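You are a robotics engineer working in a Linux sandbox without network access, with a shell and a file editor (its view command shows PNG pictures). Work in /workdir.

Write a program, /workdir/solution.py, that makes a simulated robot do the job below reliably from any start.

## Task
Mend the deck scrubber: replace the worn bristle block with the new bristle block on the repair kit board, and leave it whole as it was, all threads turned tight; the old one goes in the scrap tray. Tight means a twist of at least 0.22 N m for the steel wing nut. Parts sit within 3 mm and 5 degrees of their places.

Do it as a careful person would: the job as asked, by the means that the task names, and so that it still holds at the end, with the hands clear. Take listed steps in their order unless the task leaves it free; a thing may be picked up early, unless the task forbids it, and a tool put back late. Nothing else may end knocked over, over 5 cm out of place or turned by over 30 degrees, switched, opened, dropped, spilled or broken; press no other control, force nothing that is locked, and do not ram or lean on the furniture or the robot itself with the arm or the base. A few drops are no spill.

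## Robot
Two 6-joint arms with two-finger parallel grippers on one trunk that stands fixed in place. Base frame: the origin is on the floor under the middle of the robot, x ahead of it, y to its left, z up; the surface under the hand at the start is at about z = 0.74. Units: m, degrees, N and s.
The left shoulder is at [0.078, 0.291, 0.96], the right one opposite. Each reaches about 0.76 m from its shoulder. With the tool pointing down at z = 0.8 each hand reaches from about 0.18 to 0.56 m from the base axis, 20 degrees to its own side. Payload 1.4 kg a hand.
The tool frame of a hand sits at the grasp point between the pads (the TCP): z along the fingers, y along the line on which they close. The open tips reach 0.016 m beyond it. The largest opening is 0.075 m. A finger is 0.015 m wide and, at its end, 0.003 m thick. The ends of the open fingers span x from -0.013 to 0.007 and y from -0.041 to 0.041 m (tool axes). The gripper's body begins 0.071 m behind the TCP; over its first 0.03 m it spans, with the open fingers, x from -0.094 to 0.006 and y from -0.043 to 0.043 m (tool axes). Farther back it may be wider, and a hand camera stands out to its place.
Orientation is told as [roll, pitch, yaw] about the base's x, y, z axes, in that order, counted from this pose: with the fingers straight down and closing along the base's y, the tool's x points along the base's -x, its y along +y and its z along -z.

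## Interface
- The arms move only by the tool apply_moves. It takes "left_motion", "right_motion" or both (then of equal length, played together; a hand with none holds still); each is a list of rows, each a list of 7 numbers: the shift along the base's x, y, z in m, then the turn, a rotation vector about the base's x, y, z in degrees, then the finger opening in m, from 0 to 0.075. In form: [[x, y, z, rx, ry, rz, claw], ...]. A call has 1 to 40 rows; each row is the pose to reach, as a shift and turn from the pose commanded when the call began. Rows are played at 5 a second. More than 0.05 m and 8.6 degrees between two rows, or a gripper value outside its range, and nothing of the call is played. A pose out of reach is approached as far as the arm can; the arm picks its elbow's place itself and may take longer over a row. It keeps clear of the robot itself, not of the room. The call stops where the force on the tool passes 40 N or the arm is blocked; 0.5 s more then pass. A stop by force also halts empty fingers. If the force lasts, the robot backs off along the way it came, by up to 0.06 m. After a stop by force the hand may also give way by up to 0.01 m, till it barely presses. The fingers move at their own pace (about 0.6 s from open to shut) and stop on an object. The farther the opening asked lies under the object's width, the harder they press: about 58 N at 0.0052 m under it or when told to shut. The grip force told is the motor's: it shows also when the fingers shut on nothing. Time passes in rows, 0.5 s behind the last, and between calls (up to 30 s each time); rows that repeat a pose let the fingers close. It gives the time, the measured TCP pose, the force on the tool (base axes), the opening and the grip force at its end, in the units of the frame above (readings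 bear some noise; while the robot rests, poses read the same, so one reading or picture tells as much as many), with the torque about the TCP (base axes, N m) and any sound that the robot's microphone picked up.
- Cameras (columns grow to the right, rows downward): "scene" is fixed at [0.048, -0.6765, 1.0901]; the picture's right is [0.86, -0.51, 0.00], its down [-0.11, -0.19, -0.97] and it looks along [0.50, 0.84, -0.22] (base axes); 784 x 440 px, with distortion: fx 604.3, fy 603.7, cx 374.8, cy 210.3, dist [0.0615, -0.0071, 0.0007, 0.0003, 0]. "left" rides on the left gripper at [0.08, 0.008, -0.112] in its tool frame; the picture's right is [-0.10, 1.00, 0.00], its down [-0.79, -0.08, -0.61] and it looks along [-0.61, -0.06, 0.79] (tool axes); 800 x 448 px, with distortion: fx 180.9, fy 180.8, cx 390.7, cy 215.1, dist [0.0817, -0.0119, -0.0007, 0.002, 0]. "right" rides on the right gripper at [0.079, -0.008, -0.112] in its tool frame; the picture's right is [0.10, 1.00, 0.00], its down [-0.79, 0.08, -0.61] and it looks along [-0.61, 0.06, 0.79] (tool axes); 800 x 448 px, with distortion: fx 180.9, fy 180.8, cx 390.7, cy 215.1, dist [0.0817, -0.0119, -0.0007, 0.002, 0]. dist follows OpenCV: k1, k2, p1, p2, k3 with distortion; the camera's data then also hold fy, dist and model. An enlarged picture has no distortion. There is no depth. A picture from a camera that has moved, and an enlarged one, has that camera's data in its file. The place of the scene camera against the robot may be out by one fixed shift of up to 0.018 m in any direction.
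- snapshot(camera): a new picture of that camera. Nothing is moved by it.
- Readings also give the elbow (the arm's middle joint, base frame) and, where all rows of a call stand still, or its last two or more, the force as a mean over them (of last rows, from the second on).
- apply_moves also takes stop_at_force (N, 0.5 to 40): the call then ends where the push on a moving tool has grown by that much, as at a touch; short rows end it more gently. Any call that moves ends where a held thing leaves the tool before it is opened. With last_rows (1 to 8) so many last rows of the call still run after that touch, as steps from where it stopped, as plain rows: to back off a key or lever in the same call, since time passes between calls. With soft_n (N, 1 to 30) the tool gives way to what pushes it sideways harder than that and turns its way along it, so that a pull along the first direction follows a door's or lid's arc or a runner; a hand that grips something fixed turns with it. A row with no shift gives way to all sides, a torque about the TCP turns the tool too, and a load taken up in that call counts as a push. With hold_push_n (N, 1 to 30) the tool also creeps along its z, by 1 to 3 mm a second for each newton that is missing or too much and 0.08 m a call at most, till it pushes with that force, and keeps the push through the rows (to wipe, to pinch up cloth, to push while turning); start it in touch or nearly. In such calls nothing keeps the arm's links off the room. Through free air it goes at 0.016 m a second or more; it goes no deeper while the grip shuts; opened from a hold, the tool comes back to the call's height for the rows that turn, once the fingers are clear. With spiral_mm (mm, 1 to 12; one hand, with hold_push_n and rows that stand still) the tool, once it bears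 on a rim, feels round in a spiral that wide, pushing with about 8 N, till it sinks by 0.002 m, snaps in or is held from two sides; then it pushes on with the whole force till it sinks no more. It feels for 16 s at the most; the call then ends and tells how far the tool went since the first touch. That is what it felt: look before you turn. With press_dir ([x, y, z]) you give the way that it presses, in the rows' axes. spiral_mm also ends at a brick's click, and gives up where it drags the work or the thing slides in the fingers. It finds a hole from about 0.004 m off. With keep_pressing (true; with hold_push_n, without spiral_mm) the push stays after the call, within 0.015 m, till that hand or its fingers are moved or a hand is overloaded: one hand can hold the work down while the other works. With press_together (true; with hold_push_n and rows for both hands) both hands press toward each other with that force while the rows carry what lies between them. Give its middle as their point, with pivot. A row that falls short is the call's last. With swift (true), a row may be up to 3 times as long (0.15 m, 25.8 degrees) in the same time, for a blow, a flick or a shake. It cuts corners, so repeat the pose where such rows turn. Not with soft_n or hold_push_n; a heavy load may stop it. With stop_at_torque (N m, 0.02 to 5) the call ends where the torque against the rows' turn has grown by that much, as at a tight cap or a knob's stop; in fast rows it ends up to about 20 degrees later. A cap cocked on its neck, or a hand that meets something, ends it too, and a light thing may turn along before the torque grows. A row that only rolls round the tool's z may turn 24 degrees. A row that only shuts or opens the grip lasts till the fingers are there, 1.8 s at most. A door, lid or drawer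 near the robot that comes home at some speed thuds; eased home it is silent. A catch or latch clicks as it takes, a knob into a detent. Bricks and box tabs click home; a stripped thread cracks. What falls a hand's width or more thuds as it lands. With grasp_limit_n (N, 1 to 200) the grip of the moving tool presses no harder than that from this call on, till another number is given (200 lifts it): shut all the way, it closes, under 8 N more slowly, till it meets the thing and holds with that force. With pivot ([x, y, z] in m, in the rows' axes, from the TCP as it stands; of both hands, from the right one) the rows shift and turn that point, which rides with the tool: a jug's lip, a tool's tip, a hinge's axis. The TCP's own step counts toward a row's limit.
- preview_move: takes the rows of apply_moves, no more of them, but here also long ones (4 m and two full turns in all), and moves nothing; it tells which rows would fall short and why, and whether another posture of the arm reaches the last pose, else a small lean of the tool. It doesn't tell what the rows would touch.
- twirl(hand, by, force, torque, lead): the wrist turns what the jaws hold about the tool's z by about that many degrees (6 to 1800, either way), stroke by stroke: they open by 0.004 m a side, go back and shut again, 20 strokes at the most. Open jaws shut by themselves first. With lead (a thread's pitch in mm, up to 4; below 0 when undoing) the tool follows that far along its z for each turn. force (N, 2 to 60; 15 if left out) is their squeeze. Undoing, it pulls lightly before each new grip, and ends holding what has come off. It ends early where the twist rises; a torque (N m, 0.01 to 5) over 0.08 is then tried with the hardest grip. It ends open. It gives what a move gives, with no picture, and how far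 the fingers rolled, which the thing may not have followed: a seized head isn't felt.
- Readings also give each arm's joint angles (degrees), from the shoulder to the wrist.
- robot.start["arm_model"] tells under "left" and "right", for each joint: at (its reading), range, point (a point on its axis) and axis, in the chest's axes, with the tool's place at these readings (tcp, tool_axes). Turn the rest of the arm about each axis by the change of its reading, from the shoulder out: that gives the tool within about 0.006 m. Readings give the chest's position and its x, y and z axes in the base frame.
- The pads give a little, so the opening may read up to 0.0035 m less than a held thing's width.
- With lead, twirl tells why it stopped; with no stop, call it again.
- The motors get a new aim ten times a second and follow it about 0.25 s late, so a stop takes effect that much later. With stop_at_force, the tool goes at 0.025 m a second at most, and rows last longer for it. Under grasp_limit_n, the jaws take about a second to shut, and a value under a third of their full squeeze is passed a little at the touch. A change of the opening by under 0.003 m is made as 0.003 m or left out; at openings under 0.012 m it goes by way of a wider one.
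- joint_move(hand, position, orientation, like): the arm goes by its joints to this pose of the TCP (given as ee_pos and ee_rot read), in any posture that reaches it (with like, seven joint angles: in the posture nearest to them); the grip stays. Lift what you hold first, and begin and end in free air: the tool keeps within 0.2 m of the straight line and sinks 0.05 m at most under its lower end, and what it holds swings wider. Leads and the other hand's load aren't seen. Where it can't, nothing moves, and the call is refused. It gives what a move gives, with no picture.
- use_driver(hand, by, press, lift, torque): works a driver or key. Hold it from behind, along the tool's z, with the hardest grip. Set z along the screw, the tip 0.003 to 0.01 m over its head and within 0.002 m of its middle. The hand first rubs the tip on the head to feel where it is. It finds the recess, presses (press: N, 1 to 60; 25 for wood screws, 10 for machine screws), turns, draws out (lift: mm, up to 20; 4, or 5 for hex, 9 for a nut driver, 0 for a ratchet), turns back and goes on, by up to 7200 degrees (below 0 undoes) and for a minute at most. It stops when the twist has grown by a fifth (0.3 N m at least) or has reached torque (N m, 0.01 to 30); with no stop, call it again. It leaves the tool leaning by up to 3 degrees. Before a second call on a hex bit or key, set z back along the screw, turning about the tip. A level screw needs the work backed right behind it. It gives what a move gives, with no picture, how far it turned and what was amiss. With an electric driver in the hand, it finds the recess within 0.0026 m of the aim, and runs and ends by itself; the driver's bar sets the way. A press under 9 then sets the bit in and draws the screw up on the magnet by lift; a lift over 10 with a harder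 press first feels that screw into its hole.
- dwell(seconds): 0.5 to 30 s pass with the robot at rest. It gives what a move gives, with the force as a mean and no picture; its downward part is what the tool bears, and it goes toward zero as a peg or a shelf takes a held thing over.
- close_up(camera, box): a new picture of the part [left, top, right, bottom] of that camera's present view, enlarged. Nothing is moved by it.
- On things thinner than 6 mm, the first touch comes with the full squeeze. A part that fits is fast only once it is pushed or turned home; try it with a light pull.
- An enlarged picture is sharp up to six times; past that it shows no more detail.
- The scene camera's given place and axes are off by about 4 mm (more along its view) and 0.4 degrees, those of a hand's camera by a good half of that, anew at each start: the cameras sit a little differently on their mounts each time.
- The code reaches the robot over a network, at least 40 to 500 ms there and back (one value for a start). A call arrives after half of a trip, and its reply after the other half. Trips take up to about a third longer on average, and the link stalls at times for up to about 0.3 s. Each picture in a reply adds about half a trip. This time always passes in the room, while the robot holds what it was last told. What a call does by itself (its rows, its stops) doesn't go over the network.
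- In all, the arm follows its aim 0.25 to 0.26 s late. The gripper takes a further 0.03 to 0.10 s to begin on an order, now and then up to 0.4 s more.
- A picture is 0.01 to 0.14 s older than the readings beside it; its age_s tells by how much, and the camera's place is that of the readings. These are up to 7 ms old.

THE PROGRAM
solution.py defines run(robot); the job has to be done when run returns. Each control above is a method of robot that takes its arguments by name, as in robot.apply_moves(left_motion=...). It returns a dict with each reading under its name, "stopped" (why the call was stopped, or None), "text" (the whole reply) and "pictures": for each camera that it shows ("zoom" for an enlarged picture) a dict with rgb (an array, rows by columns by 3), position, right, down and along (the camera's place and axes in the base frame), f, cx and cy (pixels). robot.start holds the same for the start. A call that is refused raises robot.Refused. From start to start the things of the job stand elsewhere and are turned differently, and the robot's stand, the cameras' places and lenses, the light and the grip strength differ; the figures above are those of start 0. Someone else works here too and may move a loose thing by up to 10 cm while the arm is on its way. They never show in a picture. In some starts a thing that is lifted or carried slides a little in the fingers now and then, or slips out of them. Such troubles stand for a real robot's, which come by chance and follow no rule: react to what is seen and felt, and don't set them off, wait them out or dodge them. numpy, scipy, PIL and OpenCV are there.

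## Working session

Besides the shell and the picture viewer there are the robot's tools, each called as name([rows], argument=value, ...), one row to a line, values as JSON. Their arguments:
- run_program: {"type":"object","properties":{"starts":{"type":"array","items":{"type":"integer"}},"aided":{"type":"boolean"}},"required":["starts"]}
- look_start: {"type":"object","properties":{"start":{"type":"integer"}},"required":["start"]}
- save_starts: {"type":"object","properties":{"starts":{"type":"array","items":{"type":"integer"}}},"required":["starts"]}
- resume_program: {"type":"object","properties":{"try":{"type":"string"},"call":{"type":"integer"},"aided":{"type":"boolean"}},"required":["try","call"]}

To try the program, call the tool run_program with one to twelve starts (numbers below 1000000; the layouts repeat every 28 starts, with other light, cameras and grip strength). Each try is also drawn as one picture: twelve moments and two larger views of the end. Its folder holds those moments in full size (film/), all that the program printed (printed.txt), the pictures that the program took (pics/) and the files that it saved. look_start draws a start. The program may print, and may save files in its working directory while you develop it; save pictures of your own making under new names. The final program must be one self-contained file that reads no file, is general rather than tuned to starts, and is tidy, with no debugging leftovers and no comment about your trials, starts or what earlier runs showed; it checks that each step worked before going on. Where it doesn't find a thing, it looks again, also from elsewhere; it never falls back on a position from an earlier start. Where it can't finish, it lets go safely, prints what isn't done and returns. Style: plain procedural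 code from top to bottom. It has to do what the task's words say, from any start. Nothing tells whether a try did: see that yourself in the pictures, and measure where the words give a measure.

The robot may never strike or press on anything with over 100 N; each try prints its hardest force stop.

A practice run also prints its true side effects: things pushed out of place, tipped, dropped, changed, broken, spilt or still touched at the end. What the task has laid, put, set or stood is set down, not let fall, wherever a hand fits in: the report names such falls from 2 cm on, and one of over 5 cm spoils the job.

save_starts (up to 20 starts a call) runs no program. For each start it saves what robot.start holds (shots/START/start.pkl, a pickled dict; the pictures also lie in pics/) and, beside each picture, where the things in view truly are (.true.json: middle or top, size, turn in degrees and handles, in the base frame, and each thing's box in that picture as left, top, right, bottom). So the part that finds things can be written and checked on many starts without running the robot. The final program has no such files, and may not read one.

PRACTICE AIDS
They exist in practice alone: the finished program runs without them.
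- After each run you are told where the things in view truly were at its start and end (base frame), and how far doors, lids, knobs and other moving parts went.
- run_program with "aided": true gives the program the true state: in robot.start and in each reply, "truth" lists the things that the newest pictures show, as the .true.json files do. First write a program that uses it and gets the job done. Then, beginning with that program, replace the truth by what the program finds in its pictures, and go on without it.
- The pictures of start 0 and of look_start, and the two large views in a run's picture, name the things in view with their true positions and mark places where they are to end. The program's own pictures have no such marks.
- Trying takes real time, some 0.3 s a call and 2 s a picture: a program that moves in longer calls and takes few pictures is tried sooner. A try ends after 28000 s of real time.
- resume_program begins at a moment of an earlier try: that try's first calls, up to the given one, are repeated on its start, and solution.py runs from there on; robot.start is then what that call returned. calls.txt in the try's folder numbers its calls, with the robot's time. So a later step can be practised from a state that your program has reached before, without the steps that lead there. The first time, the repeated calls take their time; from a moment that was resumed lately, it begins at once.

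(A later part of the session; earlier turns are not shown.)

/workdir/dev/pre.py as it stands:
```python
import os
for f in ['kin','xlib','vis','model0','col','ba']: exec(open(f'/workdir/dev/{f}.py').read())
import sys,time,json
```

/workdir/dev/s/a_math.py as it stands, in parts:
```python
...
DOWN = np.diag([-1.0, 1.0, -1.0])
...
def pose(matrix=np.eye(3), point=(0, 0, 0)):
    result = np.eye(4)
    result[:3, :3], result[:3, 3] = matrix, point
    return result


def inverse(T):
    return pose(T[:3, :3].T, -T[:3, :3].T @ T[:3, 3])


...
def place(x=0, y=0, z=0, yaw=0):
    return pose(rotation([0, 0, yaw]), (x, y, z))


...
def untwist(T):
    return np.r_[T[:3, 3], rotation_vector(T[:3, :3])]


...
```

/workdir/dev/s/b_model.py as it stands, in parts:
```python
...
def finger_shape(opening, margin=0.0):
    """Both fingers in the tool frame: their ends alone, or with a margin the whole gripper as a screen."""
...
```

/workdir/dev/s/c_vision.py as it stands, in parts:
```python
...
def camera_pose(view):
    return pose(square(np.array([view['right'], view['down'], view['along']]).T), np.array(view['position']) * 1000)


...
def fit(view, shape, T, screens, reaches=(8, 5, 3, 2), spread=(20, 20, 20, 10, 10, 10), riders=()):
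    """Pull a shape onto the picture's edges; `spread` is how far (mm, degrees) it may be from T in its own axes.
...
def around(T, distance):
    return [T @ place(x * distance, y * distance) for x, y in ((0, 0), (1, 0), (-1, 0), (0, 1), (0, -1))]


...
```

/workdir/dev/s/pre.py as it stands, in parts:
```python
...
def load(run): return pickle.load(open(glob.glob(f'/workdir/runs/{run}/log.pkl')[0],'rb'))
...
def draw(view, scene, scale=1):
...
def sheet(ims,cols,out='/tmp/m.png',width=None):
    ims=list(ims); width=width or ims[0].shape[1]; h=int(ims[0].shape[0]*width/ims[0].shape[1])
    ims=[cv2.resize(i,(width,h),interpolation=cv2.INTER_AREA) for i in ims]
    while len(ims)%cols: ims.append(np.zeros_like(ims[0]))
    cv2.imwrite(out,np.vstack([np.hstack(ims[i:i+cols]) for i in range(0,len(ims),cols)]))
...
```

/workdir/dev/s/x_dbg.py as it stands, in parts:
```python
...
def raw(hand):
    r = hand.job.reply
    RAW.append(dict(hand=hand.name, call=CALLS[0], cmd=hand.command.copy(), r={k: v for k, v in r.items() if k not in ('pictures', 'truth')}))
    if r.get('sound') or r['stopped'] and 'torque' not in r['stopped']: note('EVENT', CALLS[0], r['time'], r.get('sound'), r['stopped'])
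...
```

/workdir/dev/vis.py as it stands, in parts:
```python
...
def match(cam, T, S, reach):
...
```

```bash
cd /workdir/dev/s; cat > rw.py <<'EOF'
exec(open('/workdir/dev/s/pre.py').read())
R=pickle.load(open(f'/workdir/runs/{sys.argv[1]}/raw.pkl','rb')); a,b=int(sys.argv[2]),int(sys.argv[3])
for e in R:
    if a<=e['call']<=b:
        r=e['r']; n=e['hand']; p=np.array(r[n+'_ee_pos'])*1000
        extra=[l for l in r['text'].split('\n') if not l.startswith(('left_','right_','time','chest'))]
        print(e['call'],r['time'],n,'pos',p,'rot',r[n+'_ee_rot'],'lag',e['cmd'][:3,3]-p,'F',r[n+'_ft_force'],'w',r[n+'_gripper_width'],r[n+'_finger_force'],'q' if len(sys.argv)>4 else '',r[n+'_joint angles'] if len(sys.argv)>4 else '',' '.join(extra)[:200])
EOF
python3 rw.py 036_start3 321 328; python3 rw.py 036_start20 306 313;  python3 rw.py 036_start3 476 490 q
python3 - <<'EOF'
exec(open('/workdir/dev/s/pre.py').read())
ims=[cv2.imread(f'/workdir/runs/036_start6/pics/{k}_zoom.png') for k in ('006','008','011')]+[cv2.imread(sorted(glob.glob('/workdir/runs/036_start1/pics/*zoom.png'))[0])]
sheet(ims,2,width=600)
EOF
```

```text
321 527.3 left pos [293.3 207.7 791.7] rot [0.2, -18.1, 41.8] lag [-1.3  -0.36  0.13] F [-0.2, -0.2, 0.9] w 0.0319 57.0   left joints allow a turn about the tool's z of: [200.0, -50.0]
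322 528.2 left pos [293.5 208.1 787.6] rot [0.2, -18.1, 41.9] lag [-1.52 -0.75  0.27] F [0.6, -0.7, 2.5] w 0.0319 57.1   left joints allow a turn about the tool's z of: [200.0, -50.0]
323 529.1 left pos [293.9 207.7 783.4] rot [0.2, -18.1, 41.9] lag [-1.94 -0.34  0.51] F [-0.5, 0.1, 2.3] w 0.0319 56.9   left joints allow a turn about the tool's z of: [200.0, -50.0]
324 529.9 left pos [293.7 208.1 781.2] rot [0.4, -18.2, 41.8] lag [-1.77 -0.73 -1.26] F [-2.2, -0.2, 13.3] w 0.0319 57.7   left joints allow a turn about the tool's z of: [200.0, -50.0]
325 530.8 left pos [293.7 208.6 779.4] rot [0.6, -18.3, 41.7] lag [-1.79 -1.22 -3.42] F [-2.9, 0.6, 26.1] w 0.0319 57.3   left joints allow a turn about the tool's z of: [200.0, -50.0]
326 531.7 left pos [291.9 209.7 776.3] rot [1.1, -18.2, 41.5] lag [-0.01 -2.31 -4.28] F [-4.7, 0.4, 34.5] w 0.0319 57.8   left joints allow a turn about the tool's z of: [200.0, -50.0]
327 532.7 left pos [295.  209.3 778.6] rot [0.9, -18.8, 41.3] lag [ -3.13  -1.9  -10.54] F [-2.4, -1.8, 20.0] w 0.0319 57.6   left joints allow a turn about the tool's z of: [200.0, -50.0] stops so far: 1, the hardest at 45 N stopped in row 1 (left hand): the force on the tool passed its limit at 45 N (the readings are from 
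328 534.2 left pos [291.6 210.7 775.1] rot [1.7, -18.3, 41.0] lag [ 3.4 -1.4  3.5] F [0.3, 0.5, 1.9] w 0.0481 0.0   left joints allow a turn about the tool's z of: [200.0, -50.0] stops so far: 1, the hardest at 45 N
307 596.4 left pos [297.5 201.  795.7] rot [-2.2, -20.5, 42.8] lag [3.08 2.55 0.62] F [-0.3, -0.3, 0.9] w 0.0318 57.2   left joints allow a turn about the tool's z of: [200.0, -50.0]
308 597.5 left pos [297.4 201.2 791.8] rot [-2.2, -20.5, 42.8] lag [3.19 2.34 0.51] F [0.7, -0.1, 1.3] w 0.0318 57.2   left joints allow a turn about the tool's z of: [200.0, -50.0]
309 598.7 left pos [297.2 201.6 787.6] rot [-2.2, -20.5, 42.8] lag [3.4  1.94 0.7 ] F [-1.3, 1.3, 1.7] w 0.0318 57.5   left joints allow a turn about the tool's z of: [200.0, -50.0]
310 599.8 left pos [296.9 201.  784. ] rot [-2.1, -20.5, 42.7] lag [3.71 2.53 0.29] F [-2.0, 0.2, 6.5] w 0.0318 57.0   left joints allow a turn about the tool's z of: [200.0, -50.0]
311 600.9 left pos [297.3 201.9 782.5] rot [-2.1, -20.7, 42.7] lag [ 3.32  1.63 -2.22] F [-0.8, -1.4, 22.9] w 0.0318 57.1   left joints allow a turn about the tool's z of: [200.0, -50.0]
312 602.0 left pos [296.  202.4 779.6] rot [-1.7, -20.7, 42.5] lag [ 4.63  1.12 -3.33] F [-3.1, 0.9, 28.0] w 0.0322 57.7   left joints allow a turn about the tool's z of: [200.0, -50.0]
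313 603.4 left pos [298.2 202.3 781.7] rot [-2.0, -21.1, 42.5] lag [ 2.44  1.22 -9.45] F [-2.9, 1.1, 17.8] w 0.0318 57.5   left joints allow a turn about the tool's z of: [200.0, -50.0] stops so far: 1, the hardest at 40 N stopped in row 1 (left hand): the force on the tool passed its limit at 40 N (the readings are from 
476 698.7 left pos [306.6  29.3 782. ] rot [-0.7, -16.9, -25.9] lag [ 3.65 -2.73  3.15] F [-0.6, 0.0, 1.5] w 0.0348 0.1 q [47.7, 29.2, 0.0, 115.6, 19.2, 95.6, 21.0] left joints allow a turn about the tool's z of: [140.0, -100.0] stops so far: 1, the hardest at 45 N
477 700.0 left pos [308.7  28.4 772.6] rot [-1.3, -16.9, -25.8] lag [ 3.54 -2.05  2.34] F [-1.0, -0.6, 2.1] w 0.0348 0.0 q [47.3, 30.8, 0.0, 115.7, 17.2, 94.9, 20.7] left joints allow a turn about the tool's z of: [140.0, -100.0] stops so far: 1, the hardest at 45 N
478 701.5 left pos [308.9  28.1 772.4] rot [-1.5, -16.9, -25.9] lag [ 3.34 -1.75  2.54] F [-4.1, 1.8, 3.0] w 0.0215 58.8 q [47.2, 30.8, 0.0, 115.7, 17.1, 94.6, 20.4] left joints allow a turn about the tool's z of: [140.0, -100.0] stops so far: 1, the hardest at 45 N
479 703.9 left pos [308.1  27.1 794. ] rot [-1.6, -19.2, -26.1] lag [ 9.49 -3.49 46.88] F [1.0, -0.5, -0.3] w 0.0 45.6 q [47.9, 26.4, 0.0, 117.0, 18.2, 95.5, 20.6] left joints allow a turn about the tool's z of: [140.0, -100.0] stops so far: 1, the hardest at 45 N stopped in row 7 (left hand): the held thing left the tool; the commanded pose is now the measured 
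480 705.4 left pos [308.2  27.2 793.9] rot [-1.5, -19.2, -26.1] lag [-0.1 -0.1  0.1] F [1.0, -1.4, -0.6] w 0.0101 0.1 q [47.8, 26.4, 0.0, 117.0, 18.2, 95.6, 20.6] left joints allow a turn about the tool's z of: [140.0, -100.0] stops so far: 1, the hardest at 45 N
481 706.5 left pos [308.5  27.  859.4] rot [-1.5, -19.1, -26.2] lag [-0.09 -0.03  0.39] F [0.3, 0.3, -3.0] w 0.0101 0.0 q [47.8, 18.7, 0.0, 110.6, 32.3, 95.5, 20.5] left joints allow a turn about the tool's z of: [140.0, -100.0] stops so far: 1, the hardest at 45 N
482 708.0 left pos [402.4  -5.1 861.2] rot [-2.9, 3.1, -26.0] lag [ 0.97 -0.09 -2.12] F [-6.6, 5.4, -1.2] w 0.0101 0.0 q [39.2, 65.5, 0.0, 31.5, 85.3, 86.5, 13.1] left joints allow a turn about the tool's z of: [130.0, -100.0] stops so far: 1, the hardest at 45 N
483 708.9 left pos [408.7 -10.3 844.6] rot [-3.0, 3.3, -25.9] lag [ 11.09  -9.15 -13.95] F [1.1, -0.2, 0.1] w 0.0101 0.0 q [39.1, 71.0, 0.0, 24.5, 86.9, 86.3, 13.2] left hand out of reach, approached as far as the arm can: row 1 (row 1: joint 4 at its end (1 is at the shoulder); short by 0.02 m and 0.0 degrees) left joints allow a turn about the tool's z of: [130
484 709.8 left pos [402.7  -5.3 860.4] rot [-3.0, 3.2, -26.0] lag [-0.32  0.22  0.8 ] F [6.9, -5.6, 0.9] w 0.0101 0.0 q [39.1, 66.1, 0.0, 30.8, 85.6, 86.3, 13.2] left joints allow a turn about the tool's z of: [130.0, -100.0] stops so far: 1, the hardest at 45 N
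485 710.8 left pos [404.3  -6.4 860.9] rot [-3.1, 3.0, -25.9] lag [-0.93  1.21 -1.82] F [-6.7, 6.0, -0.5] w 0.0101 0.1 q [39.1, 66.7, 0.0, 29.2, 86.2, 86.3, 13.2] left joints allow a turn about the tool's z of: [130.0, -100.0] stops so far: 1, the hardest at 45 N
486 711.6 left pos [409.4 -10.6 851.3] rot [-3.1, 2.8, -25.9] lag [ 10.49  -8.92 -20.62] F [-3.9, 2.1, 0.2] w 0.0101 0.0 q [39.1, 71.1, 0.0, 22.8, 88.2, 86.3, 13.2] left hand out of reach, approached as far as the arm can: row 1 (row 1: joint 4 at its end (1 is at the shoulder); short by 0.024 m and 0.0 degrees) left joints allow a turn about the tool's z of: [13
487 712.5 left pos [404.8  -6.5 857.5] rot [-3.0, 3.3, -25.9] lag [-0.52  0.11  3.39] F [6.3, -5.5, -0.2] w 0.0101 0.2 q [39.1, 67.6, 0.0, 28.4, 86.5, 86.3, 13.2] left joints allow a turn about the tool's z of: [130.0, -100.0] stops so far: 1, the hardest at 45 N
488 713.4 left pos [410.  -10.7 848.2] rot [-3.3, 2.9, -26.2] lag [  9.92  -8.85 -17.51] F [-4.0, 3.0, 0.1] w 0.0101 0.0 q [39.1, 71.7, 0.0, 22.2, 88.2, 86.1, 12.9] left hand out of reach, approached as far as the arm can: row 1 (row 1: joint 4 at its end (1 is at the shoulder); short by 0.021 m and 0.0 degrees) left joints allow a turn about the tool's z of: [13
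489 714.3 left pos [403.7  -6.7 854.4] rot [-3.1, 3.6, -26.2] lag [1.11 0.2  3.1 ] F [6.8, -5.3, 0.3] w 0.0101 0.2 q [39.1, 67.9, 0.0, 28.5, 86.4, 86.2, 12.9] left joints allow a turn about the tool's z of: [130.0, -100.0] stops so far: 1, the hardest at 45 N
490 715.3 left pos [402.4  -4.8 856.9] rot [-3.1, 3.7, -26.2] lag [ 0.97 -0.39  2.18] F [7.1, -6.9, 0.0] w 0.0101 0.1 q [39.1, 66.7, 0.0, 30.4, 85.9, 86.2, 12.9] left joints allow a turn about the tool's z of: [130.0, -100.0] stops so far: 1, the hardest at 45 N
```

View /tmp/m.png

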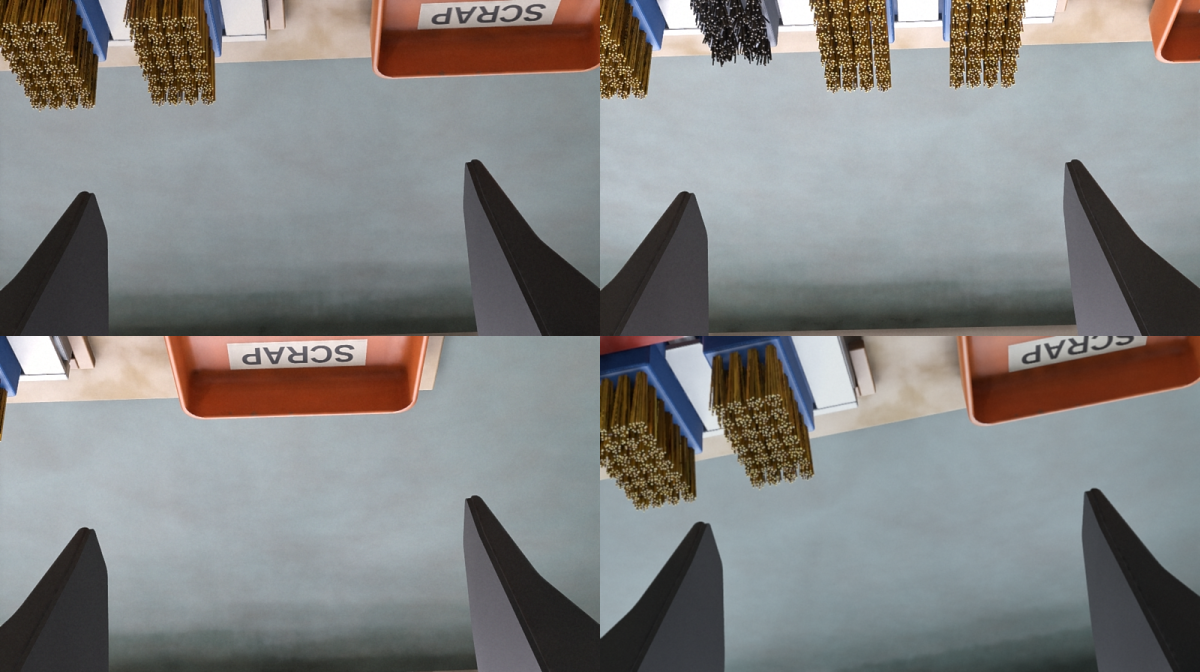

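```bash
cd /workdir/dev/s; cat > t8.py <<'EOF'
exec(open('pre.py').read())
def getv(run,k):
    d=json.load(open(f'/workdir/runs/{run}/pics/{k}_zoom.json')); v=dict(d); v['rgb']=cv2.imread(f'/workdir/runs/{run}/pics/{k}_zoom.png')[...,::-1]
    return v
R=pickle.load(open('/workdir/runs/036_start6/raw.pkl','rb'))
print([ (e['call'],e['hand']) for e in R])
v=getv('036_start6','006'); print({k:v[k] for k in v if k!='rgb'})
r=[e for e in R if e['call']==4][0]['r']
T=pose(Rotation.from_euler('xyz', r['left_ee_rot'], degrees=True).as_matrix() @ DOWN, np.array(r['left_ee_pos'])*1000)
m0=inverse(camera_pose(v))@T; w=r['left_gripper_width']*1000; print(w, untwist(inverse(m0)))
sh=finger_shape(w)
res=[]
for x in (-6,0,6):
  for y in (-6,-3,0,3,6):
    for z in (-6,0,6):
      m,s,n=fit(v,sh,m0@place(x,y,z),[],(14,8,5,3,2),(4,4,4,0.1,0.1,0.1)); res.append((s,untwist(inverse(m0)@m),m))
res.sort(key=lambda e:-e[0])
for s,u,m in res[:6]: print(round(s,2),u)
sheet([draw(v,[(sh,m0)]),draw(v,[(sh,res[0][2])])],2,width=800)
EOF
python3 t8.py
```

```text
[(1, 'left'), (2, 'right'), (3, 'left'), (4, 'left'), (6, 'left'), (8, 'left')]
{'position': [0.2805, 0.1978, 1.0305], 'right': [0.0962, 0.9946, 0.0379], 'down': [0.4589, -0.0781, 0.885], 'along': [0.8833, -0.0678, -0.464], 'f': 972.5, 'cx': 404.5, 'cy': 346.1, 'age_s': 0.044}
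75.0 [  78.99    7.89 -112.42  -28.36  -31.44   91.9 ]
0.36 [-3.04 -5.51 -0.88 -0.08 -0.    0.07]
0.36 [-3.04 -5.51 -0.85 -0.08 -0.    0.07]
0.36 [-3.03 -5.5  -0.93 -0.08 -0.    0.08]
0.35 [-2.99 -5.5  -1.1  -0.07 -0.    0.07]
0.22 [ 0.36 -3.17 -6.77 -0.01 -0.01  0.02]
0.16 [-6.57 -4.27  4.91  0.01 -0.    0.01]
```

View /tmp/m.png

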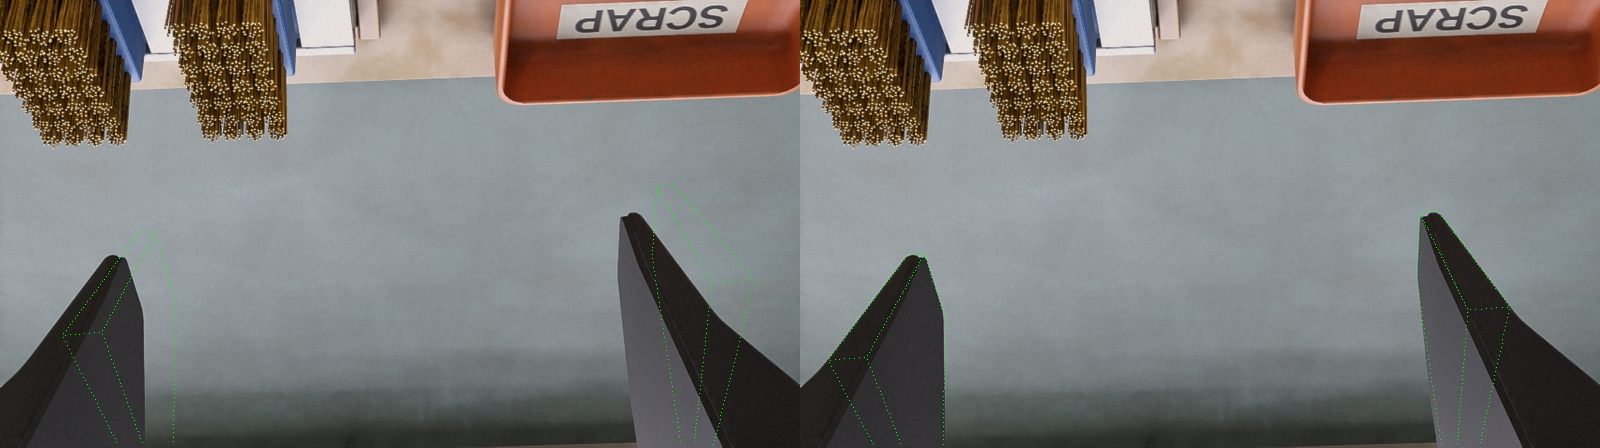

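```bash
cd /workdir/dev/s; cat > jumps.py <<'EOF'
import sys,re,glob,numpy as np
for run in sorted(sum([glob.glob(f'/workdir/runs/{a}*/notes.txt') for a in sys.argv[1:]],[])):
    t=None
    for l in open(run):
        m=re.match(r'\s+#\d+ c(\d+) t(\d+)',l)
        if m: t=m.groups()
        m=re.match(r'\s+held (.*?) \[(.*?)\] all \[(.*?)\] w (\S+) at \[(.*?)\]',l)
        if m:
            d=np.array(m.group(2).split(),float); a=np.array(m.group(3).split(),float)
            big = np.abs(d[:3]).max()>(6.5 if 'bar' in m.group(1) else 3) or np.abs(d[3:]).max()>4.5
            if big: print(run.split('/')[-2],t,l.strip()[:170])
EOF
python3 jumps.py 036
cat > t8.py <<'EOF'
exec(open('pre.py').read())
for run in sorted(glob.glob('/workdir/runs/034_*'))+sorted(glob.glob('/workdir/runs/030_*')):
    R=pickle.load(open(run+'/raw.pkl','rb')); calls=open(run+'/calls.txt').read().split('\n')
    zs=sorted(glob.glob(run+'/pics/*zoom.json')); cs=[int(l.split()[0]) for l in calls if 'close_up' in l]
    out=[]
    for z,c in list(zip(zs,cs))[:6]:
        v=json.load(open(z))
        if abs(v['f']-972)>120: continue
        v['rgb']=cv2.imread(z[:-4]+'png')[...,::-1]
        e=[e for e in R if e['call']<c][-1]; r=e['r']; n=e['hand']
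        T=pose(Rotation.from_euler('xyz', r[n+'_ee_rot'], degrees=True).as_matrix() @ DOWN, np.array(r[n+'_ee_pos'])*1000)
        m0=inverse(camera_pose(v))@T; sh=finger_shape(r[n+'_gripper_width']*1000); t=time.time()
        fits=[fit(v,sh,g,[],(40,24,14,8,5,3,2),(4,4,4,0.1,0.1,0.1)) for g in around(m0,6)]
        m,s,_=max(fits,key=lambda f:f[1])
        out.append('%s %s %.2f (%d ok)'%(n[0],untwist(inverse(m0)@m)[:3],s,sum(f[1]>s-0.03 for f in fits)))
    print(run[-11:],' | '.join(out))
EOF
python3 t8.py
```

```text
036_start1 ('182', '359') held wing nut [ 0.05  0.15  1.02 -7.27  0.9   0.84] all [ 0.15  2.23  2.71 -7.8   0.61  1.29] w 2.9 at [ 2.75 -1.61 45.94]
036_start1 ('184', '362') held wing nut [ 0.04 -0.42 -1.24  5.95 -1.4  -1.23] all [ 0.19  1.65  1.53 -1.84 -0.8   0.13] w 2.9 at [-24.25  -3.29  42.33]
036_start1 ('317', '523') held new block [ 0.34  0.31  4.19  1.02 -4.57  0.84] all [ 0.34  0.31  4.19  1.02 -4.57  0.84] w 31.9 at [  19.96 -237.95    5.26]
036_start1 ('373', '572') held new block [ 1.79  0.41  3.04  1.35 -6.96  0.8 ] all [ 1.5   0.14  3.51  0.96 -4.74  0.74] w 32.5 at [ 36.62 -27.73  13.39]
036_start3 ('350', '562') held new block [-1.25  3.35 -0.19  4.89  0.79  0.45] all [-1.25  3.35 -0.19  4.89  0.79  0.45] w 59.1 at [  59.23 -211.04   -1.52]
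036_start3 ('352', '565') held new block [ 0.92 -3.15  1.71 -9.79 -1.62  2.54] all [-0.29  0.07  1.24 -4.88 -0.98  2.98] w 59.1 at [  59.89 -211.57   22.95]
036_start3 ('380', '597') held new block [-4.4  -0.22  0.99 -0.5   0.23 -0.02] all [-4.4  -0.22  0.99 -0.5   0.23 -0.02] w 31.9 at [ -38.56 -204.68   -1.57]
036_start3 ('414', '627') held new block [ 1.18  0.31  2.2   1.04 -4.91  0.57] all [-3.56  0.    1.56  0.5  -2.11  0.41] w 32.5 at [ 31.9  -27.33  12.86]
/034_start1 l [-1.59 -1.64 -1.69] 0.33 (4 ok) | r [-0.36  1.2   0.83] 0.32 (4 ok)
034_start10 l [-3.34  1.36 -0.84] 0.35 (2 ok) | r [ 0.56 -0.25  1.67] 0.31 (5 ok)
034_start11 l [-1.   -0.98 -0.56] 0.33 (4 ok) | r [-2.08 -1.32  2.48] 0.32 (3 ok)
/034_start2 l [-2.25  1.69  2.71] 0.32 (4 ok) | r [-0.57 -0.96  0.35] 0.32 (4 ok)
034_start20 l [0.51 0.51 1.12] 0.29 (4 ok) | r [-3.17 -0.36  4.73] 0.31 (3 ok)
/034_start3 l [ 1.18 -0.53 -3.32] 0.33 (5 ok) | r [ 3.43 -0.58 -1.73] 0.36 (2 ok)
/034_start4 l [-0.13 -0.79 -0.86] 0.33 (4 ok) | r [-2.21  1.24  2.92] 0.36 (4 ok)
/034_start5 l [-1.71  0.26 -1.47] 0.32 (4 ok) | r [-1.86 -0.86  1.93] 0.34 (3 ok)
/034_start6 l [-3.42 -5.74 -0.83] 0.36 (2 ok) | l [-3.47 -5.42 -1.43] 0.36 (2 ok) | l [-3.24 -5.29 -0.97] 0.36 (2 ok) | r [-0.15  1.21  4.23] 0.28 (4 ok)
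/034_start7 l [ 2.08 -0.89 -1.96] 0.32 (4 ok) | r [0.81 3.7  1.7 ] 0.33 (4 ok)
/034_start8 l [-0.64  0.77 -1.25] 0.34 (4 ok) | r [ 0.59 -1.04  0.19] 0.31 (4 ok)
/034_start9 l [0.1  1.1  0.58] 0.34 (4 ok) | r [-3.23  0.96  2.9 ] 0.34 (4 ok)Traceback (most recent call last):
  File "/workdir/dev/s/t8.py", line 3, in <module>
    R=pickle.load(open(run+'/raw.pkl','rb')); calls=open(run+'/calls.txt').read().split('\n')
                  ~~~~^^^^^^^^^^^^^^^^^^^^^
FileNotFoundError: [Errno 2] No such file or directory: '/workdir/runs/030_start13/raw.pkl'
```

```bash
cd /workdir/runs; grep -B2 '   held' 036_start1/notes.txt | grep -v '^--' | paste - - - | awk '{print}' | sed 's/see [a-z]* [a-z]* \[[^]]*\]//; s/held [a-z]* [a-z]* \[[^]]*\]//' | cut -c1-170 | awk 'NR<=8 || (NR>=22)' | head -64
```

```text
 0.57	      #58 c179 t357	    all [ 0.11  2.07  1.69 -0.52 -0.26  0.47] w 2.9 at [ 0.44 -0.07 41.8 ]
 0.39	      #61 c182 t359	    all [ 0.15  2.23  2.71 -7.8   0.61  1.29] w 2.9 at [ 2.75 -1.61 45.94]
 0.6	      #63 c184 t362	    all [ 0.19  1.65  1.53 -1.84 -0.8   0.13] w 2.9 at [-24.25  -3.29  42.33]
 0.59	      #64 c186 t364	    all [ 0.14  1.52  1.4  -1.96 -0.67  0.23] w 2.9 at [-26.1   17.77  32.04]
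 0.61	      #65 c189 t366	    all [ 0.17  1.19  1.06 -2.32 -0.95  0.24] w 2.9 at [-26.66  60.15  32.8 ]
 0.78	      #73 c227 t415	    all [ 0.84  6.18  3.94  0.45 -2.44 -0.96] w 22.7 at [-43.28  -5.78  13.87]
 0.81	      #75 c230 t418	    all [ 0.31  2.63 -0.29  0.49 -1.05  0.05] w 21.6 at [-41.88  -9.93  35.01]
 0.82	      #77 c233 t420	    all [ 0.32  2.63 -0.27  0.51 -1.08  0.04] w 21.6 at [-45.38  -4.96  37.78]
 0.84	      #105 c321 t526	    all [ 0.31  0.32  4.19  1.06 -4.52  0.82] w 31.9 at [  20.47 -238.64   25.31]
 0.83	      #106 c323 t528	    all [ 0.34  0.36  4.28  1.12 -4.7   0.88] w 31.9 at [  15.05 -237.21   26.96]
 0.8	      #107 c326 t531	    all [ 0.41  0.38  4.14  1.24 -4.58  0.96] w 31.9 at [   1.28 -237.03   26.61]
 0.79	      #108 c329 t533	    all [ 0.49  0.35  3.96  1.27 -4.4   0.9 ] w 31.9 at [  -9.42 -235.85   26.72]
 0.72	      #109 c332 t536	    all [ 0.75  0.19  2.22  1.22 -2.32  0.66] w 31.9 at [ -21.88 -236.13   25.05]
 0.65	      #110 c335 t539	    all [ 0.13  0.02  1.29 -0.05  0.31  0.2 ] w 31.9 at [ -33.55 -236.85   25.77]
 0.7	      #111 c338 t541	    all [-0.13 -0.17  1.43 -0.45  0.69 -0.04] w 31.9 at [ -44.2  -238.25   27.51]
 0.71	      #112 c341 t544	    all [-0.23 -0.22  1.53 -0.42  0.76 -0.03] w 31.9 at [ -54.41 -239.71   27.08]
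 0.72	      #113 c343 t545	    all [-0.23 -0.21  1.58 -0.39  0.69 -0.01] w 31.9 at [ -53.14 -208.85   28.77]
 0.72	      #114 c346 t548	    all [-0.33 -0.23  1.46 -0.45  1.03 -0.05] w 31.9 at [ -54.13 -148.15   27.89]
 0.68	      #116 c349 t550	    all [-0.32 -0.26  1.15 -0.41  1.38 -0.04] w 31.9 at [ -53.7  -124.91   27.34]
 0.67	      #117 c352 t553	    all [-0.24 -0.24  1.11 -0.33  1.3  -0.05] w 31.9 at [-53.4  -77.21  26.63]
 0.67	      #118 c355 t555	    all [-0.38 -0.25  1.03 -0.4   1.61 -0.11] w 31.9 at [-54.56 -27.35  27.27]
 0.71	      #121 c360 t558	    all [-0.45 -0.27  0.68 -0.41  2.14 -0.1 ] w 31.9 at [-45.86 -26.87  19.95]
 0.71	      #123 c364 t561	    all [-0.4  -0.29  0.54 -0.4   2.21 -0.06] w 31.9 at [-30.98 -27.35  16.41]
 0.63	      #125 c373 t572	    all [ 1.5   0.14  3.51  0.96 -4.74  0.74] w 32.5 at [ 36.62 -27.73  13.39]
 0.83	      #132 c386 t592	    all [-0.29  1.74  0.96  1.04  1.24 -0.09] w 21.6 at [-78.65  -0.18   0.02]
 0.82	      #134 c389 t595	    all [-0.4   0.15 -0.45  0.44  0.84  0.11] w 21.6 at [-79.89  -1.08  35.22]
 0.81	      #136 c392 t597	    all [-0.34  0.18 -0.43  0.45  0.53  0.1 ] w 21.6 at [-79.3   -1.14  39.79]
 0.77	      #137 c395 t600	    all [-0.49 -0.5  -1.09  0.48  0.76  0.09] w 21.6 at [-61.25  -5.52  41.54]
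 0.77	      #138 c398 t602	    all [-0.61 -0.75 -1.28  0.48  1.21  0.07] w 21.6 at [-42.34  -9.26  40.76]
 0.75	      #140 c401 t604	    all [-0.39  1.34  0.43  0.94  1.94 -0.06] w 21.6 at [-43.21  -7.71  40.49]
 0.75	      #142 c407 t608	    all [-0.21  1.67  0.82  1.01  1.35 -0.07] w 21.6 at [-42.14  -7.06  36.84]
 0.75	      #144 c415 t615	    all [-0.74 -0.64 -1.18  0.52  2.1   0.07] w 21.6 at [-41.99 -10.74  37.08]
 0.74	      #146 c423 t621	    all [-0.75 -0.78 -1.3   0.48  2.05  0.09] w 21.6 at [-43.1   -7.86  37.2 ]
 0.77	      #148 c426 t625	    all [-0.01  2.03  1.15  1.    0.35 -0.08] w 21.6 at [-40.61  -7.24  25.7 ]
 0.63	      #171 c515 t742	    all [-0.06  0.51 -0.32 -0.81  0.31  0.34] w 2.7 at [-25.13  58.53  39.6 ]
 0.66	      #173 c518 t744	    all [-0.04  0.18 -0.57 -1.45  0.09  0.28] w 2.7 at [-23.82  56.61  44.21]
 0.63	      #174 c521 t748	    all [-0.05  0.18 -0.63 -1.31 -0.01  0.35] w 2.7 at [-25.28  -1.16  46.99]
 0.63	      #175 c523 t750	    all [-0.04  0.75 -0.1  -0.43  0.2   0.61] w 2.7 at [-0.18  0.7  46.05]
 0.61	      #177 c531 t755	    all [-0.01  0.94  0.07 -0.22 -0.02  0.59] w 2.7 at [-1.73  0.29 42.84]
 0.62	      #179 c536 t759	    all [-0.04  0.84  0.   -0.44  0.14  0.78] w 2.7 at [ 0.66 -0.18 42.32]
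 0.62	      #181 c539 t762	    all [-0.24  1.09  0.11  0.08  1.58 -0.15] w 2.7 at [ 0.74 -0.38 35.74]
```

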